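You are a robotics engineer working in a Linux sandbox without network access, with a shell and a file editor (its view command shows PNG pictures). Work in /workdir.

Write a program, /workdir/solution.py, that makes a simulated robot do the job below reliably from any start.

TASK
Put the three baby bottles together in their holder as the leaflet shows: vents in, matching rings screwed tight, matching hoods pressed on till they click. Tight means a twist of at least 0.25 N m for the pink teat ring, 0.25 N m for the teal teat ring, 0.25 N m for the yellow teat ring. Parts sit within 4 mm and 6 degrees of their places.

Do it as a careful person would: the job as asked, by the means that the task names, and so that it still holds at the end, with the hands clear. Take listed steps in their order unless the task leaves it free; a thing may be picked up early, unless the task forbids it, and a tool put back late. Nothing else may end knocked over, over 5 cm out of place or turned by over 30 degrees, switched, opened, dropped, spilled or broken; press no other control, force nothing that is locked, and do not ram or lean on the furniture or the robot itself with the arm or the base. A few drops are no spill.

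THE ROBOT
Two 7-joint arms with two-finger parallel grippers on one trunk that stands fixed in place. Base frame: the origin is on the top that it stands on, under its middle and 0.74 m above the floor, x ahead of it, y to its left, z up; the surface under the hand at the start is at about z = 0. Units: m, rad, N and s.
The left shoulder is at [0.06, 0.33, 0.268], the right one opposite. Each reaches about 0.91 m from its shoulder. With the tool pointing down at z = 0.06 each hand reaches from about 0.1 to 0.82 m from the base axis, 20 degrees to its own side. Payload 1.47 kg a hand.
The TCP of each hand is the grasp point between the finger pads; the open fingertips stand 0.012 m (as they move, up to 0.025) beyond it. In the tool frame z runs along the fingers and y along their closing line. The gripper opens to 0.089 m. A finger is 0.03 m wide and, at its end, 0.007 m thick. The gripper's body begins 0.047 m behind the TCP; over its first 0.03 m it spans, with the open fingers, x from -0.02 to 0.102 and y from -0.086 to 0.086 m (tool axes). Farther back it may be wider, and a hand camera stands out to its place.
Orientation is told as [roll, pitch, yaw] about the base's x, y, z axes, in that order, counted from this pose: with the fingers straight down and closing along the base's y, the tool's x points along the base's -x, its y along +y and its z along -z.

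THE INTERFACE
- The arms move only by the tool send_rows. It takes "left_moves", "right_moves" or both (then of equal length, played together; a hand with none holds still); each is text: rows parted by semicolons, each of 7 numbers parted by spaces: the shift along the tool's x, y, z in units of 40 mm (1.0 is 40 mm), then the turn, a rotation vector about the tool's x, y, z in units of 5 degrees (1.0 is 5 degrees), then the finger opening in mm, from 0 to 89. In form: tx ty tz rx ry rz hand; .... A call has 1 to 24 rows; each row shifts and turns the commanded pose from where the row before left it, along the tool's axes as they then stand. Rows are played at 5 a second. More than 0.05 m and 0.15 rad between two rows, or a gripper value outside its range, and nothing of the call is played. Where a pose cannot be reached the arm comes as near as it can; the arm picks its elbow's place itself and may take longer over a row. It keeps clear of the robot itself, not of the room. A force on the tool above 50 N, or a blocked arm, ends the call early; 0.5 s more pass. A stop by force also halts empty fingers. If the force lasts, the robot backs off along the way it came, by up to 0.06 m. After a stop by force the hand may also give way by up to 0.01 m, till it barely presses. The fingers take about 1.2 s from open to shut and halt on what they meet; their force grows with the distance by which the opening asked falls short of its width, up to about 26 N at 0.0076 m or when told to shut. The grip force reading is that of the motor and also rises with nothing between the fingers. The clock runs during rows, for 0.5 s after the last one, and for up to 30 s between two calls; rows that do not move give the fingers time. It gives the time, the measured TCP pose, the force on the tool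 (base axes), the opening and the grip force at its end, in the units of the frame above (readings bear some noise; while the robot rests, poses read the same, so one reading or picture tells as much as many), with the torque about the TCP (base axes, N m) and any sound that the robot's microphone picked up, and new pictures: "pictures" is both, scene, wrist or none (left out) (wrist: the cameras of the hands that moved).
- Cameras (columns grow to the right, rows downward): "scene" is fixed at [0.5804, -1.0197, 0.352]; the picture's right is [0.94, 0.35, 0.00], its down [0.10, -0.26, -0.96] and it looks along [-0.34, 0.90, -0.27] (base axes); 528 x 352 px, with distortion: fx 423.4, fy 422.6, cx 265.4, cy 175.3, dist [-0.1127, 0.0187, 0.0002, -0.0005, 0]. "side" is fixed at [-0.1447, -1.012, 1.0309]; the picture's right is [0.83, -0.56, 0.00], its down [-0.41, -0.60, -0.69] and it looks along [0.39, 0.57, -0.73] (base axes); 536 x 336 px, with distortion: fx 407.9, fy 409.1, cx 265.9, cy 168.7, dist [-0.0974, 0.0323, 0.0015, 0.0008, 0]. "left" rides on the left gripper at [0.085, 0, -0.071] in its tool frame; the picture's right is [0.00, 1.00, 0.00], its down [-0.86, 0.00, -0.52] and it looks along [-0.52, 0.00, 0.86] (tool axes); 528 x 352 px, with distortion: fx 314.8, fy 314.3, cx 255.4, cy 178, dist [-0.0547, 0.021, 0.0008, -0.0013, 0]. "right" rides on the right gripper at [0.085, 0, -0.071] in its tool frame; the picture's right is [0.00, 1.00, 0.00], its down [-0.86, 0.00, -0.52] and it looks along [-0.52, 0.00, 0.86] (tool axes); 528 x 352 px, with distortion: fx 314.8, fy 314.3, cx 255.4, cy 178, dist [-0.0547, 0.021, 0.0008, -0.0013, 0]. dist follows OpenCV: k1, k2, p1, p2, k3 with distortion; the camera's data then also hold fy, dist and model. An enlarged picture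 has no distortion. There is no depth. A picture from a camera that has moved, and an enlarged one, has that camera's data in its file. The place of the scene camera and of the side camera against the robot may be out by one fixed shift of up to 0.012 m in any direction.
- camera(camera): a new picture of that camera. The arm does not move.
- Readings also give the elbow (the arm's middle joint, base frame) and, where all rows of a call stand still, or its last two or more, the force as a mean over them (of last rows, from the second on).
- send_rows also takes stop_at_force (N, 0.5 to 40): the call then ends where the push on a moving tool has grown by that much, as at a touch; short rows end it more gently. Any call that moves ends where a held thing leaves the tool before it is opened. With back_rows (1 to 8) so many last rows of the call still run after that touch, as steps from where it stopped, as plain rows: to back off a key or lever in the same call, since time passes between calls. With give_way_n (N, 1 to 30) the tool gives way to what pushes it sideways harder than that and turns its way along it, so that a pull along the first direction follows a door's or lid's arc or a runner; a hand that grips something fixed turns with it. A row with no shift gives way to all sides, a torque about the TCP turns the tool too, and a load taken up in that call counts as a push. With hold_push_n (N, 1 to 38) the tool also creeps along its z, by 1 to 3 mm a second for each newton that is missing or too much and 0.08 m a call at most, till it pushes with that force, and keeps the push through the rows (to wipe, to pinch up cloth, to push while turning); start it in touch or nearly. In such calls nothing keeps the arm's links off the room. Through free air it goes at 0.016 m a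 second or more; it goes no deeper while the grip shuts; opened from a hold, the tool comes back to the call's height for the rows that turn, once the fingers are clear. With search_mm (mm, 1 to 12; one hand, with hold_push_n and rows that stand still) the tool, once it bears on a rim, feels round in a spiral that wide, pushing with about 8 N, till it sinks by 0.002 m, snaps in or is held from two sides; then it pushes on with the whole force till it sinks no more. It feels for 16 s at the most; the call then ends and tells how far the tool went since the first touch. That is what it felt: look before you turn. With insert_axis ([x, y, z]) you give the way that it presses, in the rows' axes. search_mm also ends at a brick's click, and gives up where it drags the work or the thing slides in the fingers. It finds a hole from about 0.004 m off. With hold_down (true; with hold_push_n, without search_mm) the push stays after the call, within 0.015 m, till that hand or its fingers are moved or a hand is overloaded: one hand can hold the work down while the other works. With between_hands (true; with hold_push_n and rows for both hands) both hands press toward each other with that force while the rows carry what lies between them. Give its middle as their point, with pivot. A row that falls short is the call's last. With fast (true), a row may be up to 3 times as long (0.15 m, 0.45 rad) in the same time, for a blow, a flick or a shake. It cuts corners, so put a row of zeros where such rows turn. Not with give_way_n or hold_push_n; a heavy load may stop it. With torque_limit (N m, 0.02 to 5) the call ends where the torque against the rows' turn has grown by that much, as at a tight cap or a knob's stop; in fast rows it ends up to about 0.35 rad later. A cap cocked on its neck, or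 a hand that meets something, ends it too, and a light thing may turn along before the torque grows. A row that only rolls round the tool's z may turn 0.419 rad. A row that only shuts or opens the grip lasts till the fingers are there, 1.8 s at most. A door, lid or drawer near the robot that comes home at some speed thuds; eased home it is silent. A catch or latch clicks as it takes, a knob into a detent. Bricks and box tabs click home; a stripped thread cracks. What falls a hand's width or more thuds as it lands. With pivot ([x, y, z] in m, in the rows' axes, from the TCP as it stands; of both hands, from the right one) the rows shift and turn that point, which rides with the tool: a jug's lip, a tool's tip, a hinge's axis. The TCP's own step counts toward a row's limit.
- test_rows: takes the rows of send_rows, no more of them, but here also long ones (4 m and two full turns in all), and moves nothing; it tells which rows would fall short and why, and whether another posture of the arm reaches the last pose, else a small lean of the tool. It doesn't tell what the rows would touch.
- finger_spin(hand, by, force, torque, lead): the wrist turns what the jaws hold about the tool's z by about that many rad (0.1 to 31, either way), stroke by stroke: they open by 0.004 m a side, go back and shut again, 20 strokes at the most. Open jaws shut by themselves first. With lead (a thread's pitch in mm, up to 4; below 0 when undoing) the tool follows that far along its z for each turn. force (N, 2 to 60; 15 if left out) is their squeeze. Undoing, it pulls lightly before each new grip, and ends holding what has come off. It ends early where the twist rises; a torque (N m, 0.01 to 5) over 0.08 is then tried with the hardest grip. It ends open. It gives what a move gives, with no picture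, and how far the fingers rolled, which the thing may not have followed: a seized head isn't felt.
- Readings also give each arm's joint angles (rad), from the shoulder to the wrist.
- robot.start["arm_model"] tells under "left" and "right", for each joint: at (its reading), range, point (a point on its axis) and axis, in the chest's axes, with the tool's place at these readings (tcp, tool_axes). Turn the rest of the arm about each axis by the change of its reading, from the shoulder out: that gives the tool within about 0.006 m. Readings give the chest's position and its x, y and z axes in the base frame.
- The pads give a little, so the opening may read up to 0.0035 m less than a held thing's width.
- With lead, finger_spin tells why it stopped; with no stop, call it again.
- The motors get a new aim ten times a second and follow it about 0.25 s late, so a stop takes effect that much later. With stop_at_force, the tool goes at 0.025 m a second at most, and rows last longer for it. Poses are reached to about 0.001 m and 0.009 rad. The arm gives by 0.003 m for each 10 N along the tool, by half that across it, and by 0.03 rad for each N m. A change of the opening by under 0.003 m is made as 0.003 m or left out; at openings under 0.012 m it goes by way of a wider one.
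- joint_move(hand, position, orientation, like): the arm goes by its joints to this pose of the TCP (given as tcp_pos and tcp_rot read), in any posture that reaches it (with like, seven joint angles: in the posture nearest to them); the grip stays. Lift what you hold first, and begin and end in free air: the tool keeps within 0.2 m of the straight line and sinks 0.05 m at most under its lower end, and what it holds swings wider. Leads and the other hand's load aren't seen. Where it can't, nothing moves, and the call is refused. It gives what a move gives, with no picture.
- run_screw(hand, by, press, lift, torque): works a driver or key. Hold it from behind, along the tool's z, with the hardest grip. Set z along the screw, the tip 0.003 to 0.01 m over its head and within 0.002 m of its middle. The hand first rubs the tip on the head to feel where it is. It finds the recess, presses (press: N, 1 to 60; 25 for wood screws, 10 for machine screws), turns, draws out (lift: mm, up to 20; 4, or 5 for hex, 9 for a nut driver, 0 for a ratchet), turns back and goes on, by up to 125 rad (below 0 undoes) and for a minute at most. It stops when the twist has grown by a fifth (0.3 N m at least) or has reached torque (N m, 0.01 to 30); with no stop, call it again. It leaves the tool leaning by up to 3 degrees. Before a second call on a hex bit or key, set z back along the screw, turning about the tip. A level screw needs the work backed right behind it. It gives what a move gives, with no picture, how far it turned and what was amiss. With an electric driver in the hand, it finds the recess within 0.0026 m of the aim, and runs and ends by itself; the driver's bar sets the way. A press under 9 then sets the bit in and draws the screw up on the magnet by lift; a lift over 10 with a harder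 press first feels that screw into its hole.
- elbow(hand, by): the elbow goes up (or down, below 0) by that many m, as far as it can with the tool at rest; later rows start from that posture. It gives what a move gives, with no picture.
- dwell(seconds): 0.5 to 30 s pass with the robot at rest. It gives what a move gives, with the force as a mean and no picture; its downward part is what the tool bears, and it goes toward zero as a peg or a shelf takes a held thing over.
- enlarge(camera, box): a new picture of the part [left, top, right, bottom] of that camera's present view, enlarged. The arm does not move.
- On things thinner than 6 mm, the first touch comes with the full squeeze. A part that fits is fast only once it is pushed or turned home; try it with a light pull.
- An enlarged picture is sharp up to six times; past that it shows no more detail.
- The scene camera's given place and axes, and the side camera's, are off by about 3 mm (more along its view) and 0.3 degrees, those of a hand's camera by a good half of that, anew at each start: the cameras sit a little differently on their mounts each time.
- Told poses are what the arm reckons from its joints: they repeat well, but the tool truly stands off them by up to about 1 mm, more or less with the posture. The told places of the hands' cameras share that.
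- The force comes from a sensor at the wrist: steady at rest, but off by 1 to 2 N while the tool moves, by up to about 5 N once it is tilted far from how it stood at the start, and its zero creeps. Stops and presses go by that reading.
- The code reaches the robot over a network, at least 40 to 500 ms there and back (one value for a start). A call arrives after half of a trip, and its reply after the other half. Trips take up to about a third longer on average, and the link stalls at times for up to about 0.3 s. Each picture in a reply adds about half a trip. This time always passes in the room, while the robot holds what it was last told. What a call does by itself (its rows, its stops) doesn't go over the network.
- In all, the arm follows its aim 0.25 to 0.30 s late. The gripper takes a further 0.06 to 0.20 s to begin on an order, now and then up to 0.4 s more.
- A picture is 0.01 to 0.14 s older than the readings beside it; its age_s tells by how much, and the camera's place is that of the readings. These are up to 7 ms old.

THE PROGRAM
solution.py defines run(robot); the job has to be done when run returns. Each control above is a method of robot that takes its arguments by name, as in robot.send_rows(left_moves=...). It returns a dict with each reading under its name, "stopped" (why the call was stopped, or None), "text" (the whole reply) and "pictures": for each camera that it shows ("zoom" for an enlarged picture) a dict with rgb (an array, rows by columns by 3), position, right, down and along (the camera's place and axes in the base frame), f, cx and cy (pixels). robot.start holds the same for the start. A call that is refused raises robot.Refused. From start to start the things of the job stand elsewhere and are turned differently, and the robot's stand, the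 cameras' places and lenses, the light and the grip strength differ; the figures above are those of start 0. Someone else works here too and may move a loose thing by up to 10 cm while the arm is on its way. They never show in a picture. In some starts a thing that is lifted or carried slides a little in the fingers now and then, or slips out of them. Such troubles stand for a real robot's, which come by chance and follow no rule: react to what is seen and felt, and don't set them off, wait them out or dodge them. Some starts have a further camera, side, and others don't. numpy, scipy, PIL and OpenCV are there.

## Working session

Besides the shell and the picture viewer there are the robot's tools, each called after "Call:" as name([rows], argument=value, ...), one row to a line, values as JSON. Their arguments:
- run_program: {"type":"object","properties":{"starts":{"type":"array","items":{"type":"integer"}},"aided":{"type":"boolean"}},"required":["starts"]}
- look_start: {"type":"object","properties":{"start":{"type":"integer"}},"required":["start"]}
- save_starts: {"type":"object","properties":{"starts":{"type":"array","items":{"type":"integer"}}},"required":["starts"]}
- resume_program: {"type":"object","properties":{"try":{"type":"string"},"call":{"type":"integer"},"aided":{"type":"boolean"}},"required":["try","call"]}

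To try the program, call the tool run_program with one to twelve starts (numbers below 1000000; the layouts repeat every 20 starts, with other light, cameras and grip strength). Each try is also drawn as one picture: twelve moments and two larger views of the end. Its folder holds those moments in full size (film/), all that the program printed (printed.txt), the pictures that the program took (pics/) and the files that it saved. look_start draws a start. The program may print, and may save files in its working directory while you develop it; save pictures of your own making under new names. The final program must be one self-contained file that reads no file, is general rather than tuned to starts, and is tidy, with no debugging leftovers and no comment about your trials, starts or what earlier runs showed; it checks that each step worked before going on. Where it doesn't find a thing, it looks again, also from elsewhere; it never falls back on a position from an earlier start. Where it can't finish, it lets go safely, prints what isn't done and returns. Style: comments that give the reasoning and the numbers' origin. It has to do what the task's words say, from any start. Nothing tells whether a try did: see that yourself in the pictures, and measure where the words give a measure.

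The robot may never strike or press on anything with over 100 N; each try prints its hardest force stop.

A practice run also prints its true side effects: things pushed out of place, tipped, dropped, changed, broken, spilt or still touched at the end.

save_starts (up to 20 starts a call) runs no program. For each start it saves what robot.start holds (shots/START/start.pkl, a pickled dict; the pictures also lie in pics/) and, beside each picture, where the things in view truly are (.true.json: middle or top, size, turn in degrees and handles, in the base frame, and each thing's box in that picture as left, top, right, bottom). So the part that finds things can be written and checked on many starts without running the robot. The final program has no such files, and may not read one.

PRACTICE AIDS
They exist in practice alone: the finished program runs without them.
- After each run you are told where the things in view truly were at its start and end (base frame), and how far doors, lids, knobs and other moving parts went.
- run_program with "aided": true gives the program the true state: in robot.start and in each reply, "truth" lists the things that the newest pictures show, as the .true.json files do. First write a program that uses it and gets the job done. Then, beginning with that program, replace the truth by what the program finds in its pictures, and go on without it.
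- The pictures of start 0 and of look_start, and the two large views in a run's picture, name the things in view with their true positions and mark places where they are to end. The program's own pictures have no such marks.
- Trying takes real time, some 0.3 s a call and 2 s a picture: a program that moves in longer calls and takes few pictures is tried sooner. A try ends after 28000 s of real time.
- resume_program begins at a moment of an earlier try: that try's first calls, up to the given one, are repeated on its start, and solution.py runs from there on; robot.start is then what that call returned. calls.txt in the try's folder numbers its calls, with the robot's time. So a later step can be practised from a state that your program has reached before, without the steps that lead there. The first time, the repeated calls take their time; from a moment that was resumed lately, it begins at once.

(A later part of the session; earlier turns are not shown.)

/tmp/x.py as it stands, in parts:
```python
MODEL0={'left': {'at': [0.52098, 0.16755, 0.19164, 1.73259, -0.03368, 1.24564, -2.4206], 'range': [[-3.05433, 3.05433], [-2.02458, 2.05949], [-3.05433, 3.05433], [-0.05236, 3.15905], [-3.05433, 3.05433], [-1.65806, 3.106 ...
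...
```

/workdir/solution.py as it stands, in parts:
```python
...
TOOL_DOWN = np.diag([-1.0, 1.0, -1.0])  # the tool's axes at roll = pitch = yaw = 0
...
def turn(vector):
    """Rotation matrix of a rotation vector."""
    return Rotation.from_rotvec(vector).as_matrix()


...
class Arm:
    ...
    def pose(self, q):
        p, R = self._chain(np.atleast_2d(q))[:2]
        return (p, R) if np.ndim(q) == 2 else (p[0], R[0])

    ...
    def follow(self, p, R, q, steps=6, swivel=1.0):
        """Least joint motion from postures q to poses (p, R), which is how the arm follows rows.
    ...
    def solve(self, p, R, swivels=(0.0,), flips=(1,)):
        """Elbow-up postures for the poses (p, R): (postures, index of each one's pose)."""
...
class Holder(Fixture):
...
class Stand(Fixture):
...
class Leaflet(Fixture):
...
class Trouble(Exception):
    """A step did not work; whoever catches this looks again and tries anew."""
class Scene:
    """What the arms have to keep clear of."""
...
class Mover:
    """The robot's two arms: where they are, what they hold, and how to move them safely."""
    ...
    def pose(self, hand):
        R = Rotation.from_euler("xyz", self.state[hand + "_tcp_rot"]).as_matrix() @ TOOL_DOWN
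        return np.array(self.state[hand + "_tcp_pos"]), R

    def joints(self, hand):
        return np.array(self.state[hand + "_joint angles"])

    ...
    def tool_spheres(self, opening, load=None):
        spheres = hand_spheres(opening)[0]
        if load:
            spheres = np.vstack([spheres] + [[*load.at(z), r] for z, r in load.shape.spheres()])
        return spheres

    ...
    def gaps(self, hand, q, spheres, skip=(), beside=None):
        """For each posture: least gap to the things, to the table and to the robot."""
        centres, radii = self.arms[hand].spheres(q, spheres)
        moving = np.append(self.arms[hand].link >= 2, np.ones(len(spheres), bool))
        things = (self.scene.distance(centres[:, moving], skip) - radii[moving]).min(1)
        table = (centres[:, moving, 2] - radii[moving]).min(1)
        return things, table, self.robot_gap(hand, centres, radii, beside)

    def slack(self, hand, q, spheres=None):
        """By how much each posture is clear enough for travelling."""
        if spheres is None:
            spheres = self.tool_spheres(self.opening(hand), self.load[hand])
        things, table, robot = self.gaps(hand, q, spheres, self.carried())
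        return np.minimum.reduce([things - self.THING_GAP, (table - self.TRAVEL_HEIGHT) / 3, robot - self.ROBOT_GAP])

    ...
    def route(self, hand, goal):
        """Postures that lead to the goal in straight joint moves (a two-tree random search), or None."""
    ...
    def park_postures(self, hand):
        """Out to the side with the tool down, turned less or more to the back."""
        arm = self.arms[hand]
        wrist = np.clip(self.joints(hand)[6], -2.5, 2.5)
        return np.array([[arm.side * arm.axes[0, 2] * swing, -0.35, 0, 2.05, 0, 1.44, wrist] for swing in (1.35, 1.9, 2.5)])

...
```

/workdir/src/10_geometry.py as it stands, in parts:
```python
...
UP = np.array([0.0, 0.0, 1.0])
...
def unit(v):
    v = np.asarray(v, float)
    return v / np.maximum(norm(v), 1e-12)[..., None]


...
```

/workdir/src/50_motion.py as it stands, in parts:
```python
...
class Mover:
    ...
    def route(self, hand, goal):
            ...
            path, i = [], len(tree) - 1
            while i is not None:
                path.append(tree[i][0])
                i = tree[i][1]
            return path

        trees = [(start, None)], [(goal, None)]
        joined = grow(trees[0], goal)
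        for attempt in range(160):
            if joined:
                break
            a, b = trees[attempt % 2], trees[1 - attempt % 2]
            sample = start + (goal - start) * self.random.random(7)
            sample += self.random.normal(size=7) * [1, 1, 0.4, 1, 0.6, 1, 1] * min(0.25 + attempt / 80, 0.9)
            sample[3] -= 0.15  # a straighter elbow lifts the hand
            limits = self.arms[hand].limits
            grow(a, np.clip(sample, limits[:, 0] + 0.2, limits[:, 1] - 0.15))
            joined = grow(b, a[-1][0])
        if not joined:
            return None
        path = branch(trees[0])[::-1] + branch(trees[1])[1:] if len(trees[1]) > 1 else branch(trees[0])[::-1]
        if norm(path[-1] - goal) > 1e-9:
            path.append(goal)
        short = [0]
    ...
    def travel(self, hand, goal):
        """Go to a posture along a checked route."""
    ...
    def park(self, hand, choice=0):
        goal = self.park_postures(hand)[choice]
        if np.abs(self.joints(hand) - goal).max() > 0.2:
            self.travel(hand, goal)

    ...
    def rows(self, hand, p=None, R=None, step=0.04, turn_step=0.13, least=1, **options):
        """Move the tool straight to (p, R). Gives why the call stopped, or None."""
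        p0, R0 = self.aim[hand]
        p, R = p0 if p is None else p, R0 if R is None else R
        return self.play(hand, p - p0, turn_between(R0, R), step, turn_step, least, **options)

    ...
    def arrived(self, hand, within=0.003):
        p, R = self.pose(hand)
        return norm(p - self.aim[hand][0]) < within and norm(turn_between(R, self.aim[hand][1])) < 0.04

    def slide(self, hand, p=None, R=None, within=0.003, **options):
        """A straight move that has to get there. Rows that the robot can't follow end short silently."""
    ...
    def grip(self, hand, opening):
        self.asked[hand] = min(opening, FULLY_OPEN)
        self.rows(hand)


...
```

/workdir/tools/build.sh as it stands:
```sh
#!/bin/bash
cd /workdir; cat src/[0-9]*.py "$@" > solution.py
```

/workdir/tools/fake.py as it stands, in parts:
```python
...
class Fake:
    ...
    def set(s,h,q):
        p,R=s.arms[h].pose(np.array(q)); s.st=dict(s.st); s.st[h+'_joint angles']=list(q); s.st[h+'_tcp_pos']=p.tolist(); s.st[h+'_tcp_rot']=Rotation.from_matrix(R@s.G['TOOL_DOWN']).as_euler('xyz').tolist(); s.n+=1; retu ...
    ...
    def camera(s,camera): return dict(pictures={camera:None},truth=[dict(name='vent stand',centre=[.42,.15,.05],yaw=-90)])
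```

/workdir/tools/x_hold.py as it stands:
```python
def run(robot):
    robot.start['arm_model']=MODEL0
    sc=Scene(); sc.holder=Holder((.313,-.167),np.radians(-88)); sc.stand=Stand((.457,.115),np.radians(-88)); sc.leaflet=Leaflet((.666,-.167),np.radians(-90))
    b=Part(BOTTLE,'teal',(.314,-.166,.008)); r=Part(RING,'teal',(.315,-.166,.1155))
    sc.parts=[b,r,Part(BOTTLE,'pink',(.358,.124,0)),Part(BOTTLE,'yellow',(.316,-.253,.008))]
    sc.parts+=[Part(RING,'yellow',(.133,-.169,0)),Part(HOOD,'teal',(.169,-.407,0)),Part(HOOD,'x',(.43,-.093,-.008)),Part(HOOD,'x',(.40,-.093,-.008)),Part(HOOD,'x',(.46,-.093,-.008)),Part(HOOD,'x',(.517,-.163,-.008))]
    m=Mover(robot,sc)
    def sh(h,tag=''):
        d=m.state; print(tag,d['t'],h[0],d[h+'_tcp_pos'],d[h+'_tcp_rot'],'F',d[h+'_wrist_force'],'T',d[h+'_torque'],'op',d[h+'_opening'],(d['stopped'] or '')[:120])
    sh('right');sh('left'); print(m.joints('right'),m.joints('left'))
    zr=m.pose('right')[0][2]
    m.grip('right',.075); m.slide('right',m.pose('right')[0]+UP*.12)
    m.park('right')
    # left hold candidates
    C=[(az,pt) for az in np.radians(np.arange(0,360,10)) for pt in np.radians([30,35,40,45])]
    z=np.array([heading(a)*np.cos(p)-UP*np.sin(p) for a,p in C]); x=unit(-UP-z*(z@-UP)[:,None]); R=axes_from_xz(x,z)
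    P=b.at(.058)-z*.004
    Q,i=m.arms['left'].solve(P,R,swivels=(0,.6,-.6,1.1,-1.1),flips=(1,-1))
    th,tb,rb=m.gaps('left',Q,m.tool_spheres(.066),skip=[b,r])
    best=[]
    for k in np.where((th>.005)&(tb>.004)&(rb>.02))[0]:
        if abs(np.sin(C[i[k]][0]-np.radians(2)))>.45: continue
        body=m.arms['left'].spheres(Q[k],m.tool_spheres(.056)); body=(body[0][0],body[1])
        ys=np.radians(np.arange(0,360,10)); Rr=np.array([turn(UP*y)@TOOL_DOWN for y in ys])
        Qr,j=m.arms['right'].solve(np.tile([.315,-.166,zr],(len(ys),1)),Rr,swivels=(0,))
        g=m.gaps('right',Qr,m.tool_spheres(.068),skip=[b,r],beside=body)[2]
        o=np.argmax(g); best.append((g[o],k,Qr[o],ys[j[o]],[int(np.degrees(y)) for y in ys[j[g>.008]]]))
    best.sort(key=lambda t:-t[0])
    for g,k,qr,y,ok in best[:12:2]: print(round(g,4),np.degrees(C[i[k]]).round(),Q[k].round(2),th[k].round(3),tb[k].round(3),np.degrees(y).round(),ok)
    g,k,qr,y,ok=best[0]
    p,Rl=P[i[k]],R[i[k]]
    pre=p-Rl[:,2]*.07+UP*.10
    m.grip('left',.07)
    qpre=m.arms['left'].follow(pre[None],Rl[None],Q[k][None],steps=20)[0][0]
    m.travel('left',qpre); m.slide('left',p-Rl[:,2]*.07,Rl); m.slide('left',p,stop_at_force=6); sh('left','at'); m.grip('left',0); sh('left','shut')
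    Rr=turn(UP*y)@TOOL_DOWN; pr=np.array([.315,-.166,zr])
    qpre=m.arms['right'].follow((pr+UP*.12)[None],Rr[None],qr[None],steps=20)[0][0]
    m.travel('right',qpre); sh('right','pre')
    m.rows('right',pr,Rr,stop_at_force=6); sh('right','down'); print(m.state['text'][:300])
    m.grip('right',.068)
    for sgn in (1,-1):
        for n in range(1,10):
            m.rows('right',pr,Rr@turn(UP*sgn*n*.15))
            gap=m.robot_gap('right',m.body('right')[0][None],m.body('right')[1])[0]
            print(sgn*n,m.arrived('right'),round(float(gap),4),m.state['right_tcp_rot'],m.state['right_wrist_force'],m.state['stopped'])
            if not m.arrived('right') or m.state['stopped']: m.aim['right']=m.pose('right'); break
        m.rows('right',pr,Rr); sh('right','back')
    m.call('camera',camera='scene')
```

Call:
resume_program(try="009_start0", call=56)

```text
start 0: the program crashed; ended at 95 s after 9 calls; force stops 0; side effects: colic yellow ring is still touched; picture: runs/014_start0/film.png
truly, at the start (base frame, m): bottle holder middle [0.313, -0.167, 0.016], turned -88.0 degrees; pink bottle middle [0.358, 0.124, 0.059], turned 72.0 degrees; vent tube middle [0.555, 0.246, 0.013], turned -32.0 degrees; teal bottle middle [0.243, 0.066, 0.059], turned 41.0 degrees; vent tube middle [0.43, -0.093, 0.013], turned 143.0 degrees; yellow bottle middle [0.165, -0.072, 0.059], turned 65.0 degrees; vent tube middle [0.517, -0.163, 0.013], turned -169.0 degrees; pink teat ring middle [0.076, -0.432, 0.031], turned -81.0 degrees; pink bottle hood middle [0.411, -0.531, 0.026], turned 150.0 degrees; teal teat ring middle [0.446, -0.421, 0.031], turned 90.0 degrees; teal bottle hood middle [0.169, -0.407, 0.026], turned -88.0 degrees; yellow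 teat ring middle [0.133, -0.169, 0.031], turned -109.0 degrees; yellow bottle hood middle [0.25, -0.503, 0.026], turned 56.0 degrees; vent stand middle [0.457, 0.115, 0.052], turned -88.0 degrees; leaflet middle [0.666, -0.167, 0.133], turned -90.0 degrees
truly, at the end (base frame, m): bottle holder middle [0.313, -0.167, 0.016], turned -88.0 degrees; pink bottle middle [0.358, 0.124, 0.059], turned 72.0 degrees; vent tube middle [0.555, 0.246, 0.013], turned -32.0 degrees; teal bottle middle [0.313, -0.166, 0.067], turned 38.0 degrees; vent tube middle [0.43, -0.093, 0.013], turned 143.0 degrees; yellow bottle middle [0.316, -0.253, 0.067], turned 65.0 degrees; vent tube middle [0.315, -0.253, 0.084], turned -5.0 degrees; pink teat ring middle [0.076, -0.432, 0.031], turned -81.0 degrees; pink bottle hood middle [0.411, -0.531, 0.026], turned 150.0 degrees; teal teat ring middle [0.313, -0.166, 0.146], turned -132.0 degrees; teal bottle hood middle [0.169, -0.407, 0.026], turned -88.0 degrees; yellow teat ring middle [0.132, -0.17, 0.03], turned -110.0 degrees; yellow bottle hood middle [0.25, -0.503, 0.026], turned 56.0 degrees; vent stand middle [0.457, 0.115, 0.052], turned -88.0 degrees; leaflet middle [0.666, -0.167, 0.133], turned -90.0 degrees
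 79.0 r [0.314, -0.1659, 0.1402] [-0.001, -0.007, 0.403] F [-3.5, -2.0, 12.0] T [-0.01, 0.1, 0.04] op 0.057 
 79.0 l [0.3502, 0.3, 0.3001] [0.004, 0.0, -0.499] F [-0.1, -0.1, -0.2] T [0.02, -0.02, 0.0] op 0.089 
[-0.396 -0.771  0.956  2.705  0.709  1.065  2.747] [ 0.051 -0.649  0.04   2.403  0.021  1.386  2.721]
0.0226 [ 0. 30.] [ 1.42  0.57  0.    2.   -1.38  1.06 -0.67] 0.011 0.009 180.0 [0, 10, 150, 160, 170, 180, 190, 200, 210, 330, 340, 350]
0.0226 [ 0. 30.] [ 1.95  0.66 -0.6   2.02 -1.11  0.79 -0.76] 0.011 0.009 180.0 [0, 10, 150, 160, 170, 180, 190, 200, 210, 330, 340, 350]
0.0226 [350.  30.] [ 1.39  0.5   0.    2.11 -1.58  0.95 -0.63] 0.013 0.009 170.0 [0, 10, 140, 150, 160, 170, 180, 190, 200, 320, 330, 340, 350]
0.0226 [350.  30.] [ 0.85  0.58  0.6   2.12 -1.75  1.21 -0.65] 0.013 0.009 170.0 [0, 10, 140, 150, 160, 170, 180, 190, 200, 320, 330, 340, 350]
0.0226 [350.  30.] [ 1.92  0.58 -0.6   2.12 -1.39  0.68 -0.65] 0.013 0.009 170.0 [0, 10, 140, 150, 160, 170, 180, 190, 200, 320, 330, 340, 350]
0.0225 [340.  30.] [ 1.34  0.44  0.    2.2  -1.81  0.84 -0.57] 0.013 0.009 160.0 [0, 10, 130, 140, 150, 160, 170, 180, 190, 310, 320, 330, 340, 350]
Traceback (most recent call last):
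  File "solution.py", line 653, in run
    m.travel('left',qpre); m.slide('left',p-Rl[:,2]*.07,Rl); m.slide('left',p,stop_at_force=6); sh('left','at'); m.grip('left',0); sh('left','shut')
                           ~~~~~~~^^^^^^^^^^^^^^^^^^^^^^^^^
  File "solution.py", line 598, in slide
    raise Trouble(f"the {hand} hand did not get there: {stopped or 'out of reach'}")
<run_path>.Trouble: the left hand did not get there: out of reach
```

```bash
cd /workdir && ls runs/014_start0/film; tail -4 runs/014_start0/calls.txt; python3 -c "
import cv2
im=cv2.imread('runs/014_start0/film.png'); print(im.shape); h=im.shape[0]
cv2.imwrite('out/o.png',im[int(h*.55):])"
```

```text
00_79s.png
01_79s.png
02_85s.png
03_85s.png
04_85s.png
05_85s.png
06_92s.png
07_92s.png
08_92s.png
09_92s.png
10_95s.png
11_95s.png
62 91.7 s joint_move
63 92.9 s send_rows
64 93.7 s send_rows
65 94.5 s send_rows
(1000, 1280, 3)
```

View /workdir/out/o.png

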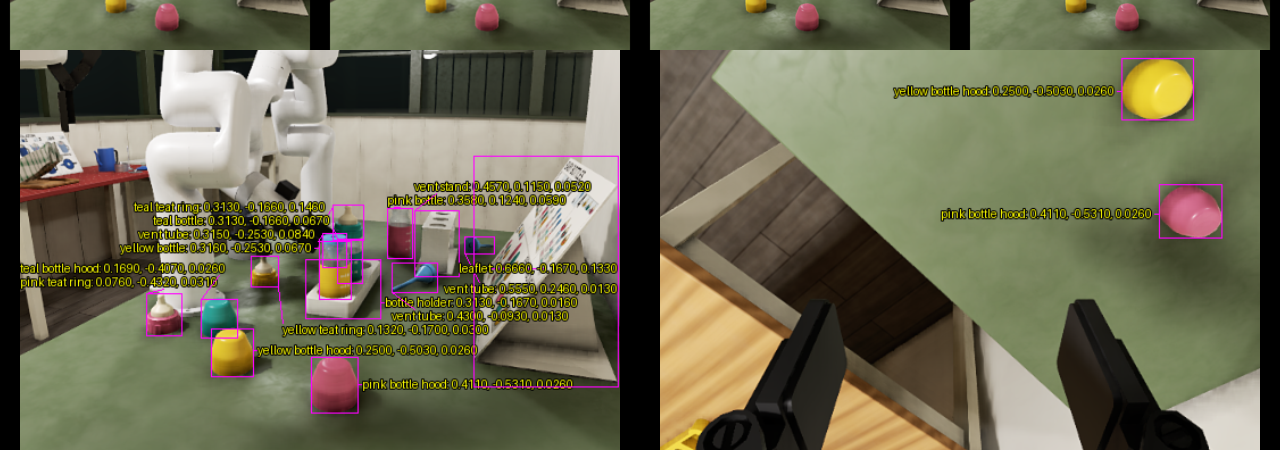

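```bash
cd /workdir && python3 - <<'E'
s=open('tools/x_hold.py').read()
s=s.replace("pre=p-Rl[:,2]*.07+UP*.10","back=unit(Rl[:,2]*[1,1,0])*.015; pre=p-back+UP*.16").replace("p-Rl[:,2]*.07,Rl","p-back,Rl,stop_at_force=6").replace("best[:12:2]","best[:1]").replace(".grip('left',.07)",".grip('left',.068)")
open('tools/x_hold.py','w').write(s)
E
cat tools/x_model0.py tools/x_hold.py > /tmp/x.py; tools/build.sh /tmp/x.py; python3 -c "import solution"
```

```text
(no output)
```

Call:
resume_program(try="009_start0", call=56)

```text
start 0: the program crashed; ended at 102 s after 9 calls; force stops 0; side effects: colic teal is still touched; picture: runs/015_start0/film.png
truly, at the start (base frame, m): bottle holder middle [0.313, -0.167, 0.016], turned -88.0 degrees; pink bottle middle [0.358, 0.124, 0.059], turned 72.0 degrees; vent tube middle [0.555, 0.246, 0.013], turned -32.0 degrees; teal bottle middle [0.243, 0.066, 0.059], turned 41.0 degrees; vent tube middle [0.43, -0.093, 0.013], turned 143.0 degrees; yellow bottle middle [0.165, -0.072, 0.059], turned 65.0 degrees; vent tube middle [0.517, -0.163, 0.013], turned -169.0 degrees; pink teat ring middle [0.076, -0.432, 0.031], turned -81.0 degrees; pink bottle hood middle [0.411, -0.531, 0.026], turned 150.0 degrees; teal teat ring middle [0.446, -0.421, 0.031], turned 90.0 degrees; teal bottle hood middle [0.169, -0.407, 0.026], turned -88.0 degrees; yellow teat ring middle [0.133, -0.169, 0.031], turned -109.0 degrees; yellow bottle hood middle [0.25, -0.503, 0.026], turned 56.0 degrees; vent stand middle [0.457, 0.115, 0.052], turned -88.0 degrees; leaflet middle [0.666, -0.167, 0.133], turned -90.0 degrees
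truly, at the end (base frame, m): bottle holder middle [0.313, -0.167, 0.016], turned -88.0 degrees; pink bottle middle [0.358, 0.124, 0.059], turned 72.0 degrees; vent tube middle [0.555, 0.246, 0.013], turned -32.0 degrees; teal bottle middle [0.313, -0.166, 0.067], turned 38.0 degrees; vent tube middle [0.43, -0.093, 0.013], turned 143.0 degrees; yellow bottle middle [0.316, -0.253, 0.067], turned 65.0 degrees; vent tube middle [0.315, -0.253, 0.084], turned -5.0 degrees; pink teat ring middle [0.076, -0.432, 0.031], turned -81.0 degrees; pink bottle hood middle [0.411, -0.531, 0.026], turned 150.0 degrees; teal teat ring middle [0.313, -0.166, 0.146], turned -132.0 degrees; teal bottle hood middle [0.169, -0.407, 0.026], turned -88.0 degrees; yellow teat ring middle [0.133, -0.169, 0.031], turned -109.0 degrees; yellow bottle hood middle [0.25, -0.503, 0.026], turned 56.0 degrees; vent stand middle [0.457, 0.115, 0.052], turned -88.0 degrees; leaflet middle [0.666, -0.167, 0.133], turned -90.0 degrees
 79.0 r [0.314, -0.1659, 0.1402] [-0.001, -0.007, 0.403] F [-3.5, -2.0, 12.0] T [-0.01, 0.1, 0.04] op 0.057 
 79.0 l [0.3502, 0.3, 0.3001] [0.004, 0.0, -0.499] F [-0.1, -0.1, -0.2] T [0.02, -0.02, 0.0] op 0.089 
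[-0.396 -0.771  0.956  2.705  0.709  1.065  2.747] [ 0.051 -0.649  0.04   2.403  0.021  1.386  2.721]
0.0226 [ 0. 30.] [ 1.42  0.57  0.    2.   -1.38  1.06 -0.67] 0.011 0.009 180.0 [0, 10, 150, 160, 170, 180, 190, 200, 210, 330, 340, 350]
at 100.3 l [0.3103, -0.1659, 0.0678] [0.0, -1.046, -0.002] F [-0.2, 0.3, -0.4] T [-0.05, -0.09, -0.06] op 0.0678 
shut 102.3 l [0.3102, -0.166, 0.0679] [0.0, -1.046, -0.002] F [-0.4, 0.2, -0.1] T [-0.03, -0.1, -0.05] op 0.055 
Traceback (most recent call last):
  File "solution.py", line 656, in run
    m.travel('right',qpre); sh('right','pre')
    ~~~~~~~~^^^^^^^^^^^^^^
  File "solution.py", line 536, in travel
    raise Trouble(f"no clear way for the {hand} arm")
<run_path>.Trouble: no clear way for the right arm
```

```bash
cd /workdir && cat tools/fake.py
```

```text
"kinematic stand-in for the robot: no pictures, no physics"
import pickle,numpy as np,time
from scipy.spatial.transform import Rotation
class Fake:
    class Refused(Exception): pass
    def __init__(s,n,G):
        s.start=pickle.load(open(f'/workdir/shots/{n}/start.pkl','rb')); s.st={k:v for k,v in s.start.items() if k!='pictures'}; s.G=G; s.n=0
        s.arms={h:G['Arm'](s.start['arm_model'][h],np.array(s.start['chest position'])) for h in('left','right')}
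    def set(s,h,q):
        p,R=s.arms[h].pose(np.array(q)); s.st=dict(s.st); s.st[h+'_joint angles']=list(q); s.st[h+'_tcp_pos']=p.tolist(); s.st[h+'_tcp_rot']=Rotation.from_matrix(R@s.G['TOOL_DOWN']).as_euler('xyz').tolist(); s.n+=1; return s.st
    def joint_move(s,hand,position,orientation,like): return s.set(hand,like)
    def camera(s,camera): return dict(pictures={camera:None},truth=[dict(name='vent stand',centre=[.42,.15,.05],yaw=-90)])
```

```bash
cd /workdir && python3 - <<'E'
import sys; sys.path.insert(0,'tools')
import solution as S, numpy as np
from solution import *
from fake import Fake
np.set_printoptions(precision=3,suppress=True)
f=Fake(0,vars(S))
sc=Scene(); sc.holder=Holder((.313,-.167),np.radians(-88)); sc.stand=Stand((.457,.115),np.radians(-88)); sc.leaflet=Leaflet((.666,-.167),np.radians(-90))
m=Mover(f,sc)
m.state=f.set('left',[1.42,0.57,0.,2.,-1.38,1.06,-0.67]); m.state=f.set('right',[-1.35,-.35,0,2.05,0,1.44,2.5]); m.state=f.set('right',m.park_postures('right')[0])
print(m.pose('left')[0],m.pose('right')[0])
for y in (np.pi,0):
  Rr=turn(UP*y)@TOOL_DOWN
  Q,j=m.arms['right'].solve(np.array([[.315,-.166,.26],[.315,-.166,.14]]),np.array([Rr,Rr]))
  print(Q,m.slack('right',Q),m.gaps('right',Q,m.tool_spheres(.075)))
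  line=m.joints('right')+(Q[0]-m.joints('right'))*np.linspace(0,1,21)[:,None]
  print(m.slack('right',line)); print(m.route('right',Q[0]))
E
```

```text
[ 0.312 -0.163  0.065] [ 0.142 -0.696  0.347]
[[ 0.571 -0.602 -0.     2.488  0.     1.256  0.571]
 [ 0.571 -0.455 -0.     2.745  0.     0.851  0.571]] [ 0.023 -0.004] (array([0.094, 0.09 ]), array([0.213, 0.122]), array([0.048, 0.023], dtype=float32))
[ 0.021  0.013  0.007  0.001 -0.004 -0.009 -0.014 -0.017 -0.02  -0.02
 -0.02  -0.018 -0.015 -0.01  -0.007 -0.003  0.001  0.005  0.011  0.017
  0.023]
None
[[ 0.571 -0.602 -0.     2.488  0.     1.256 -2.57 ]
 [ 0.571 -0.455 -0.     2.746  0.     0.851 -2.57 ]] [ 0.006 -0.005] (array([0.094, 0.09 ]), array([0.213, 0.122]), array([0.031, 0.02 ], dtype=float32))
[ 0.021  0.013  0.007  0.001 -0.004 -0.009 -0.014 -0.017 -0.02  -0.02
 -0.02  -0.018 -0.015 -0.01  -0.007 -0.003  0.001  0.005  0.011  0.017
  0.006]
None
```

```bash
cd /workdir && python3 - <<'E'
s=open('tools/x_hold.py').read()
s=s.replace("    m.park('right')\n","    Q,_=m.arms['right'].solve(np.array([[.36,-.166,.36]]),(turn(UP*np.pi)@TOOL_DOWN)[None]); m.travel('right',Q[0])\n")
s=s.replace("    m.travel('right',qpre); sh('right','pre')","    m.slide('right',pr+UP*.08,Rr); sh('right','pre')").replace("for n in range(1,10)","for n in range(1,9)")
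s=s.replace("print(sgn*n,m.arrived('right'),round(float(gap),4),m.state['right_tcp_rot'],m.state['right_wrist_force'],m.state['stopped'])","print(sgn*n,m.arrived('right'),round(float(gap),4),m.state['right_tcp_rot'][2],m.state['stopped'] or '')")
s=s.replace("sh('right');sh('left'); print(m.joints('right'),m.joints('left'))","")
open('tools/x_hold.py','w').write(s)
E
cat tools/x_model0.py tools/x_hold.py > /tmp/x.py; tools/build.sh /tmp/x.py; python3 -c "import solution"
```

```text
(no output)
```

Call:
resume_program(try="009_start0", call=56)

```text
start 0: the program ran to its end; ended at 132 s after 32 calls; force stops 0; side effects: colic teal is still touched; picture: runs/016_start0/film.png
truly, at the start (base frame, m): bottle holder middle [0.313, -0.167, 0.016], turned -88.0 degrees; pink bottle middle [0.358, 0.124, 0.059], turned 72.0 degrees; vent tube middle [0.555, 0.246, 0.013], turned -32.0 degrees; teal bottle middle [0.243, 0.066, 0.059], turned 41.0 degrees; vent tube middle [0.43, -0.093, 0.013], turned 143.0 degrees; yellow bottle middle [0.165, -0.072, 0.059], turned 65.0 degrees; vent tube middle [0.517, -0.163, 0.013], turned -169.0 degrees; pink teat ring middle [0.076, -0.432, 0.031], turned -81.0 degrees; pink bottle hood middle [0.411, -0.531, 0.026], turned 150.0 degrees; teal teat ring middle [0.446, -0.421, 0.031], turned 90.0 degrees; teal bottle hood middle [0.169, -0.407, 0.026], turned -88.0 degrees; yellow teat ring middle [0.133, -0.169, 0.031], turned -109.0 degrees; yellow bottle hood middle [0.25, -0.503, 0.026], turned 56.0 degrees; vent stand middle [0.457, 0.115, 0.052], turned -88.0 degrees; leaflet middle [0.666, -0.167, 0.133], turned -90.0 degrees
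truly, at the end (base frame, m): bottle holder middle [0.313, -0.167, 0.016], turned -88.0 degrees; pink bottle middle [0.358, 0.124, 0.059], turned 72.0 degrees; vent tube middle [0.555, 0.246, 0.013], turned -32.0 degrees; teal bottle middle [0.313, -0.166, 0.067], turned 38.0 degrees; vent tube middle [0.43, -0.093, 0.013], turned 143.0 degrees; yellow bottle middle [0.316, -0.253, 0.067], turned 65.0 degrees; vent tube middle [0.315, -0.253, 0.084], turned -5.0 degrees; pink teat ring middle [0.076, -0.432, 0.031], turned -81.0 degrees; pink bottle hood middle [0.411, -0.531, 0.026], turned 150.0 degrees; teal teat ring middle [0.313, -0.166, 0.146], turned -132.0 degrees; teal bottle hood middle [0.169, -0.407, 0.026], turned -88.0 degrees; yellow teat ring middle [0.133, -0.169, 0.031], turned -109.0 degrees; yellow bottle hood middle [0.25, -0.503, 0.026], turned 56.0 degrees; vent stand middle [0.457, 0.115, 0.052], turned -88.0 degrees; leaflet middle [0.666, -0.167, 0.133], turned -90.0 degrees
0.0226 [ 0. 30.] [ 1.42  0.57  0.    2.   -1.38  1.06 -0.67] 0.011 0.009 180.0 [0, 10, 150, 160, 170, 180, 190, 200, 210, 330, 340, 350]
at 103.3 l [0.3104, -0.1656, 0.0682] [0.0, -1.045, 0.0] F [0.0, 0.0, -0.2] T [-0.03, -0.06, -0.01] op 0.0678 
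shut 105.2 l [0.3102, -0.1656, 0.0683] [0.0, -1.045, 0.0] F [-0.1, 0.2, -0.1] T [-0.04, -0.06, -0.03] op 0.055 
pre 106.6 r [0.3152, -0.1663, 0.2202] [0.002, 0.004, 3.14] F [-0.5, -0.5, -0.5] T [0.08, -0.06, 0.01] op 0.0749 
down 110.4 r [0.3152, -0.1661, 0.1397] [0.002, 0.004, 3.14] F [-0.3, -0.3, 0.2] T [0.05, -0.04, 0.01] op 0.0749 
t: 110.4
left_tcp_pos: [0.3102, -0.1656, 0.0683]
left_tcp_rot: [0.0, -1.045, 0.0]
left_wrist_force: [0.0, -0.1, -0.2]
left_torque: [-0.03, -0.07, -0.01]
left_opening: 0.055
left_grasp_force: 25.6
left_joint angles: [1.393, 0.564, 0.035, 1.998, -1.391, 1.075, -0.667]
left_elbow: [0.0938, 0.1319, 0.48
1 True 0.0171 2.988 
2 True 0.0133 2.845 
3 True 0.0105 2.693 
4 True 0.0085 2.541 
5 True 0.0043 2.389 
6 True 0.0018 2.238 
7 True 0.0005 2.089 
8 True -0.0014 1.94 
back 121.9 r [0.3153, -0.1662, 0.1403] [0.0, 0.004, 3.138] F [0.0, -0.2, -0.1] T [0.04, -0.01, 0.0] op 0.0678 
-1 True 0.0178 -2.994 
-2 True 0.0136 -2.843 
-3 True 0.0108 -2.693 
-4 True 0.0092 -2.546 
-5 True 0.0043 -2.395 
-6 True 0.0019 -2.24 
-7 True 0.0024 -2.089 
-8 True -0.0013 -1.938 
back 132.4 r [0.3152, -0.1656, 0.1399] [0.0, 0.002, 3.142] F [0.5, -0.1, 0.0] T [0.01, 0.06, 0.01] op 0.0678
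```

```bash
cd /workdir && tail -1 runs/016_start0/calls.txt
cat > tools/x_tight.py <<'E'
def run(robot):
    robot.start['arm_model']=MODEL0
    sc=Scene(); m=Mover(robot,sc); m.asked['left']=0; m.asked['right']=.068
    pr,Rr=m.pose('right'); pr=pr-UP*.003
    done=False
    for stroke in range(6):
        m.grip('right',.068); m.rows('right',pr,Rr@turn(UP*-.75),turn_step=.4); m.grip('right',0)
        out=[]
        for n in range(1,16):
            m.rows('right',pr,Rr@turn(UP*(-.75+.1*n)))
            d=m.state; out.append('%.2f/%.2f'%(d['right_torque'][2],d['left_torque'][2]))
            if d.get('sound') or d['stopped']: out.append(str(d.get('sound'))+str(d['stopped']))
            if abs(d['right_torque'][2])>.45: done=True;break
        print(stroke,' '.join(out),d['right_wrist_force'],d['left_wrist_force'])
        if done: break
    print([k for k in m.state])
    d=robot.camera(camera='right'); print([(t['name'],t['centre'],t['yaw'],t['foot_top_z']) for t in d['truth'] if 'teal' in t['name']])
E
cat tools/x_model0.py tools/x_tight.py > /tmp/x.py; tools/build.sh /tmp/x.py; python3 -c "import solution"
```

```text
88 132.4 s camera
```

Call:
resume_program(try="016_start0", call=88, aided=true)

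```text
start 0: the program ran to its end; ended at 181 s after 52 calls; force stops 0; side effects: colic teal is still touched; colic teal ring is still touched; picture: runs/017_start0/film.png
truly, at the start (base frame, m): bottle holder middle [0.313, -0.167, 0.016], turned -88.0 degrees; pink bottle middle [0.358, 0.124, 0.059], turned 72.0 degrees; vent tube middle [0.555, 0.246, 0.013], turned -32.0 degrees; teal bottle middle [0.243, 0.066, 0.059], turned 41.0 degrees; vent tube middle [0.43, -0.093, 0.013], turned 143.0 degrees; yellow bottle middle [0.165, -0.072, 0.059], turned 65.0 degrees; vent tube middle [0.517, -0.163, 0.013], turned -169.0 degrees; pink teat ring middle [0.076, -0.432, 0.031], turned -81.0 degrees; pink bottle hood middle [0.411, -0.531, 0.026], turned 150.0 degrees; teal teat ring middle [0.446, -0.421, 0.031], turned 90.0 degrees; teal bottle hood middle [0.169, -0.407, 0.026], turned -88.0 degrees; yellow teat ring middle [0.133, -0.169, 0.031], turned -109.0 degrees; yellow bottle hood middle [0.25, -0.503, 0.026], turned 56.0 degrees; vent stand middle [0.457, 0.115, 0.052], turned -88.0 degrees; leaflet middle [0.666, -0.167, 0.133], turned -90.0 degrees
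truly, at the end (base frame, m): bottle holder middle [0.313, -0.167, 0.016], turned -88.0 degrees; pink bottle middle [0.358, 0.124, 0.059], turned 72.0 degrees; vent tube middle [0.555, 0.246, 0.013], turned -32.0 degrees; teal bottle middle [0.313, -0.166, 0.067], turned 33.0 degrees; vent tube middle [0.43, -0.093, 0.013], turned 143.0 degrees; yellow bottle middle [0.316, -0.253, 0.067], turned 65.0 degrees; vent tube middle [0.315, -0.253, 0.084], turned -5.0 degrees; pink teat ring middle [0.076, -0.432, 0.031], turned -81.0 degrees; pink bottle hood middle [0.411, -0.531, 0.026], turned 150.0 degrees; teal teat ring middle [0.313, -0.166, 0.144], turned -12.0 degrees; teal bottle hood middle [0.169, -0.407, 0.026], turned -88.0 degrees; yellow teat ring middle [0.133, -0.169, 0.031], turned -109.0 degrees; yellow bottle hood middle [0.25, -0.503, 0.026], turned 56.0 degrees; vent stand middle [0.457, 0.115, 0.052], turned -88.0 degrees; leaflet middle [0.666, -0.167, 0.133], turned -90.0 degrees
0 0.03/-0.07 0.03/-0.06 0.02/-0.06 0.03/-0.07 0.03/-0.06 0.02/-0.05 0.05/-0.06 0.03/-0.05 0.03/-0.04 0.03/-0.04 0.03/-0.02 0.05/-0.06 0.04/-0.04 0.04/-0.05 0.06/-0.08 [-2.2, -2.8, -0.4] [0.9, 2.5, 2.2]
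1 0.02/-0.06 0.04/-0.05 0.04/-0.06 0.02/-0.04 0.03/-0.04 0.03/-0.02 0.03/-0.05 0.04/-0.06 0.02/-0.04 0.03/-0.07 0.04/-0.05 0.05/-0.05 0.04/-0.09 0.03/-0.08 0.05/-0.03 [-1.1, -3.8, -0.3] [-0.1, 2.2, 0.7]
2 0.04/-0.06 0.04/-0.06 0.03/-0.06 0.02/-0.04 0.03/-0.04 0.03/-0.05 0.10/-0.12 0.18/-0.18 0.26/-0.26 0.33/-0.33 0.33/-0.31 0.79/-0.79 [-2.6, -2.1, 0.5] [1.9, 2.3, 0.6]
['stopped', 'text', 't', 'left_tcp_pos', 'left_tcp_rot', 'left_wrist_force', 'left_torque', 'left_opening', 'left_grasp_force', 'left_joint angles', 'left_elbow', 'right_tcp_pos', 'right_tcp_rot', 'right_wrist_force', 'right_torque', 'right_opening', 'right_grasp_force', 'right_joint angles', 'right_elbow', "right joints allow a turn about the tool's z of", 'chest position', 'chest axes', 'truth', 'pictures']
[('teal bottle', [0.313, -0.166, 0.067], 33.0, [0.008, 0.126]), ('teal teat ring', [0.313, -0.166, 0.144], -12.0, [0.113, 0.174]), ('teal bottle hood', [0.169, -0.407, 0.026], -88.0, [0.0, 0.051])]
```

```bash
cd /workdir && tail -1 runs/017_start0/calls.txt
cat > tools/x_hood.py <<'E'
def run(robot):
    robot.start['arm_model']=MODEL0
    sc=Scene(); sc.holder=Holder((.313,-.167),np.radians(-88)); sc.stand=Stand((.457,.115),np.radians(-88)); sc.leaflet=Leaflet((.666,-.167),np.radians(-90))
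    m=Mover(robot,sc); m.asked['left']=0; m.asked['right']=0
    def sh(h,tag=''):
        d=m.state; print(tag,d['t'],d[h+'_tcp_pos'],'F',d[h+'_wrist_force'],'op',d[h+'_opening'],(d['stopped'] or '')[:100],[(k,v) for k,v in d.items() if not k.startswith(('left','right','chest')) and k not in('t','text','stopped','pictures','truth')])
    def tr():
        d=robot.camera(camera='right'); print([(t['name'],t['centre'],t['tilt'],t['foot_top_z']) for t in d['truth'] if 'teal bottle h' in t['name']])
    m.grip('right',.068); m.slide('right',m.pose('right')[0]+UP*.2,turn(UP*np.pi)@TOOL_DOWN)
    m.grip('left',.068); m.slide('left',m.pose('left')[0]-[.015,0,0]); m.slide('left',m.pose('left')[0]+UP*.16); m.park('left')
    R=TOOL_DOWN; hood=np.array([.169,-.407,.024])
    R=turn(UP*-.6)@TOOL_DOWN
    Q,_=m.arms['right'].solve(np.array([hood+UP*.2]),R[None]); m.travel('right',Q[0]); m.grip('right',.075)
    m.slide('right',hood,R); m.grip('right',0); sh('right','held'); m.slide('right',hood+UP*.22)
    tr()
    top=np.array([.3132,-.166,.235]); m.slide('right',top,TOOL_DOWN); tr()
    m.rows('right',top-UP*.10,stop_at_force=3); sh('right','touch'); tr()
    for n in range(10):
        m.rows('right',m.aim['right'][0]-UP*.0015); sh('right',n)
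    tr()
    m.grip('right',.075); m.slide('right',m.pose('right')[0]+UP*.08); tr(); m.grip('right',0.012)
    m.rows('right',top-UP*.08,stop_at_force=4); sh('right','touch')
    for n in range(9):
        m.rows('right',m.aim['right'][0]-UP*.0013); sh('right',n)
    m.slide('right',m.pose('right')[0]+UP*.08); tr()
E
cat tools/x_model0.py tools/x_hood.py > /tmp/x.py; tools/build.sh /tmp/x.py; python3 -c "import solution"
```

```text
140 180.8 s camera
```

Call:
resume_program(try="017_start0", call=140, aided=true)

```text
start 0: the program crashed; ended at 188 s after 5 calls; force stops 0; side effects: none; picture: runs/018_start0/film.png
truly, at the start (base frame, m): bottle holder middle [0.313, -0.167, 0.016], turned -88.0 degrees; pink bottle middle [0.358, 0.124, 0.059], turned 72.0 degrees; vent tube middle [0.555, 0.246, 0.013], turned -32.0 degrees; teal bottle middle [0.243, 0.066, 0.059], turned 41.0 degrees; vent tube middle [0.43, -0.093, 0.013], turned 143.0 degrees; yellow bottle middle [0.165, -0.072, 0.059], turned 65.0 degrees; vent tube middle [0.517, -0.163, 0.013], turned -169.0 degrees; pink teat ring middle [0.076, -0.432, 0.031], turned -81.0 degrees; pink bottle hood middle [0.411, -0.531, 0.026], turned 150.0 degrees; teal teat ring middle [0.446, -0.421, 0.031], turned 90.0 degrees; teal bottle hood middle [0.169, -0.407, 0.026], turned -88.0 degrees; yellow teat ring middle [0.133, -0.169, 0.031], turned -109.0 degrees; yellow bottle hood middle [0.25, -0.503, 0.026], turned 56.0 degrees; vent stand middle [0.457, 0.115, 0.052], turned -88.0 degrees; leaflet middle [0.666, -0.167, 0.133], turned -90.0 degrees
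truly, at the end (base frame, m): bottle holder middle [0.313, -0.167, 0.016], turned -88.0 degrees; pink bottle middle [0.358, 0.124, 0.059], turned 72.0 degrees; vent tube middle [0.555, 0.246, 0.013], turned -32.0 degrees; teal bottle middle [0.312, -0.166, 0.067], turned 34.0 degrees; vent tube middle [0.43, -0.093, 0.013], turned 143.0 degrees; yellow bottle middle [0.316, -0.253, 0.067], turned 65.0 degrees; vent tube middle [0.315, -0.253, 0.084], turned -5.0 degrees; pink teat ring middle [0.076, -0.432, 0.031], turned -81.0 degrees; pink bottle hood middle [0.411, -0.531, 0.026], turned 150.0 degrees; teal teat ring middle [0.312, -0.166, 0.144], turned -11.0 degrees; teal bottle hood middle [0.169, -0.407, 0.026], turned -88.0 degrees; yellow teat ring middle [0.133, -0.169, 0.031], turned -109.0 degrees; yellow bottle hood middle [0.25, -0.503, 0.026], turned 56.0 degrees; vent stand middle [0.457, 0.115, 0.052], turned -88.0 degrees; leaflet middle [0.666, -0.167, 0.133], turned -90.0 degrees
Traceback (most recent call last):
  File "solution.py", line 628, in run
    m.grip('left',.068); m.slide('left',m.pose('left')[0]-[.015,0,0]); m.slide('left',m.pose('left')[0]+UP*.16); m.park('left')
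                                                                                                                 ~~~~~~^^^^^^^^
  File "solution.py", line 558, in park
    self.travel(hand, goal)
    ~~~~~~~~~~~^^^^^^^^^^^^
  File "solution.py", line 536, in travel
    raise Trouble(f"no clear way for the {hand} arm")
<run_path>.Trouble: no clear way for the left arm
```

```bash
cd /workdir && tail -2 runs/018_start0/calls.txt; cat > /tmp/t.py <<'E'
import sys,time; sys.path.insert(0,'tools'); sys.path.insert(0,'.')
import solution as S, numpy as np
from solution import *
from fake import Fake
np.set_printoptions(precision=3,suppress=True,linewidth=200)
f=Fake(0,vars(S))
sc=Scene(); sc.holder=Holder((.313,-.167),np.radians(-88)); sc.stand=Stand((.457,.115),np.radians(-88)); sc.leaflet=Leaflet((.666,-.167),np.radians(-90))
m=Mover(f,sc)
q=np.array([[1.393, 0.564, 0.035, 1.998, -1.391, 1.075, -0.667]]); A=m.arms['left']; p,R=A.pose(q[0])
for k in np.linspace(0,1,9): q=A.follow((p+[-.015,0,.16*k])[None],R[None],q)[0]
m.state=f.set('left',q[0]); print(q)
Q,j=m.arms['right'].solve(np.array([[.315,-.166,.34]]),np.array([turn(UP*np.pi)@TOOL_DOWN])); m.state=f.set('right',Q[0])
print(m.gaps('left',q,m.tool_spheres(.068)))
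g=m.park_postures('left')[0]
line=q[0]+(g-q[0])*np.linspace(0,1,21)[:,None]
for a in m.gaps('left',line,m.tool_spheres(.068)): print(a)
for k in range(3):
  t=time.time(); print(m.route('left',g),time.time()-t)
E
python3 /tmp/t.py
```

```text
144 185.6 s send_rows
145 187.8 s send_rows
[[ 1.398  0.232  0.082  2.014 -1.212  1.196 -0.991]]
(array([0.094]), array([0.169]), array([0.041], dtype=float32))
[0.094 0.094 0.094 0.094 0.094 0.094 0.094 0.094 0.094 0.094 0.094 0.094 0.094 0.094 0.094 0.094 0.094 0.094 0.094 0.094 0.094]
[0.169 0.18  0.191 0.202 0.213 0.213 0.213 0.213 0.213 0.213 0.213 0.213 0.213 0.213 0.213 0.213 0.213 0.213 0.213 0.213 0.213]
[ 0.041 -0.011 -0.034 -0.031 -0.022  0.048  0.117  0.185  0.207  0.207  0.207  0.207  0.207  0.206  0.206  0.206  0.206  0.206  0.205  0.205  0.204]
None 1.2380142211914062
[array([ 1.398,  0.232,  0.082,  2.014, -1.212,  1.196, -0.991]), array([ 1.549, -0.541, -0.149,  2.484, -0.519,  1.05 , -1.085]), array([-1.35 , -0.35 ,  0.   ,  2.05 ,  0.   ,  1.44 , -0.991])] 0.13034629821777344
[array([ 1.398,  0.232,  0.082,  2.014, -1.212,  1.196, -0.991]), array([ 1.619, -0.291,  0.122,  2.023, -0.605,  1.439, -1.209]), array([ 0.561, -1.003,  0.141,  2.711, -0.504,  1.216, -1.869]), array([-1.35 , -0.35 ,  0.   ,  2.05 ,  0.   ,  1.44 , -0.991])] 0.331434965133667
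```

```bash
cd /workdir && python3 - <<'E'
s=open('src/50_motion.py').read()
old=s[s.index('        for attempt in range(160):'):s.index('            limits = self.arms[hand].limits')]
new='''        for attempt in range(500):
            if joined:
                break
            a, b = trees[attempt % 2], trees[1 - attempt % 2]
            # The tight spots are at the ends, so half of the samples lie round one of them.
            sample = start + (goal - start) * np.clip(self.random.uniform(-0.5, 1.5, 1 + 6 * (attempt % 3 == 0)), 0, 1)
            sample += self.random.normal(size=7) * [1, 1, 0.4, 1, 0.6, 1, 1] * min(0.25 + attempt / 150, 0.8)
            sample[1] -= 0.3  # leaning back draws the hand in and up
'''
open('src/50_motion.py','w').write(s.replace(old,new))
s=open('tools/x_hood.py').read()
a=s.index("    m.grip('right',.068); m.slide"); b=s.index("m.park('left')")
s=s[:a]+"    m.asked={'left':.068,'right':.068}; "+s[b:]
open('tools/x_hood.py','w').write(s)
E
cat tools/x_model0.py tools/x_hood.py > /tmp/x.py; tools/build.sh /tmp/x.py; sed -i 's/range(3):/range(8):/; s/print(m.route(.left.,g),/print(m.route("left",g) is not None,/' /tmp/t.py; python3 /tmp/t.py | tail -8
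```

```text
True 0.4787735939025879
True 0.426267147064209
True 0.5964856147766113
True 0.22520971298217773
True 0.25942325592041016
True 0.29200315475463867
True 0.19543147087097168
True 0.3314943313598633
```

Call:
resume_program(try="018_start0", call=145, aided=true)

```text
start 0: the program crashed; ended at 193 s after 2 calls; force stops 0; side effects: none; picture: runs/019_start0/film.png
truly, at the start (base frame, m): bottle holder middle [0.313, -0.167, 0.016], turned -88.0 degrees; pink bottle middle [0.358, 0.124, 0.059], turned 72.0 degrees; vent tube middle [0.555, 0.246, 0.013], turned -32.0 degrees; teal bottle middle [0.243, 0.066, 0.059], turned 41.0 degrees; vent tube middle [0.43, -0.093, 0.013], turned 143.0 degrees; yellow bottle middle [0.165, -0.072, 0.059], turned 65.0 degrees; vent tube middle [0.517, -0.163, 0.013], turned -169.0 degrees; pink teat ring middle [0.076, -0.432, 0.031], turned -81.0 degrees; pink bottle hood middle [0.411, -0.531, 0.026], turned 150.0 degrees; teal teat ring middle [0.446, -0.421, 0.031], turned 90.0 degrees; teal bottle hood middle [0.169, -0.407, 0.026], turned -88.0 degrees; yellow teat ring middle [0.133, -0.169, 0.031], turned -109.0 degrees; yellow bottle hood middle [0.25, -0.503, 0.026], turned 56.0 degrees; vent stand middle [0.457, 0.115, 0.052], turned -88.0 degrees; leaflet middle [0.666, -0.167, 0.133], turned -90.0 degrees
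truly, at the end (base frame, m): bottle holder middle [0.313, -0.167, 0.016], turned -88.0 degrees; pink bottle middle [0.358, 0.124, 0.059], turned 72.0 degrees; vent tube middle [0.555, 0.246, 0.013], turned -32.0 degrees; teal bottle middle [0.312, -0.166, 0.067], turned 34.0 degrees; vent tube middle [0.43, -0.093, 0.013], turned 143.0 degrees; yellow bottle middle [0.316, -0.253, 0.067], turned 65.0 degrees; vent tube middle [0.315, -0.253, 0.084], turned -5.0 degrees; pink teat ring middle [0.076, -0.432, 0.031], turned -81.0 degrees; pink bottle hood middle [0.411, -0.531, 0.026], turned 150.0 degrees; teal teat ring middle [0.312, -0.166, 0.144], turned -11.0 degrees; teal bottle hood middle [0.169, -0.407, 0.026], turned -88.0 degrees; yellow teat ring middle [0.133, -0.169, 0.031], turned -109.0 degrees; yellow bottle hood middle [0.25, -0.503, 0.026], turned 56.0 degrees; leaflet middle [0.666, -0.167, 0.133], turned -90.0 degrees; vent stand middle [0.457, 0.115, 0.052], turned -88.0 degrees
Traceback (most recent call last):
  File "solution.py", line 628, in run
    m.asked={'left':.068,'right':.068}; m.park('left')
                                        ~~~~~~^^^^^^^^
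  File "solution.py", line 559, in park
    self.travel(hand, goal)
    ~~~~~~~~~~~^^^^^^^^^^^^
  File "solution.py", line 548, in travel
    raise Trouble(f"the {hand} arm did not get there: {self.state['stopped']}")
<run_path>.Trouble: the left arm did not get there: None
```

```bash
cd /workdir && cat > tools/x_dbg.py <<'E'
np.set_printoptions(precision=3,suppress=True,linewidth=200)
_call=Mover.call
def _dbg(self,name,**a):
    t=self.state['t']; q0=self.joints(a['hand']) if name=='joint_move' else None
    r=_call(self,name,**a)
    if name=='joint_move':
        q=self.joints(a['hand']); e=np.abs(q-a['like']).max()
        if e>.12: print('JM',a['hand'],'from',q0,'like',np.array(a['like']),'got',q,'dt %.1f'%(r['t']-t),r['text'][-200:] if e>.5 else '')
    return r
Mover.call=_dbg
E
cat tools/x_model0.py tools/x_dbg.py tools/x_hood.py > /tmp/x.py; tools/build.sh /tmp/x.py; tail -3 runs/019_start0/calls.txt; python3 - <<'E'
s=open('/workdir/solution.py').read()
s=s.replace("> 0.5:\n                    raise Trouble(f\"the {hand} arm did not","> 5:\n                    raise Trouble(f\"the {hand} arm did not")
open('/workdir/solution.py','w').write(s)
E
```

```text
145 187.8 s send_rows
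146 189.4 s joint_move
147 193.0 s joint_move
```

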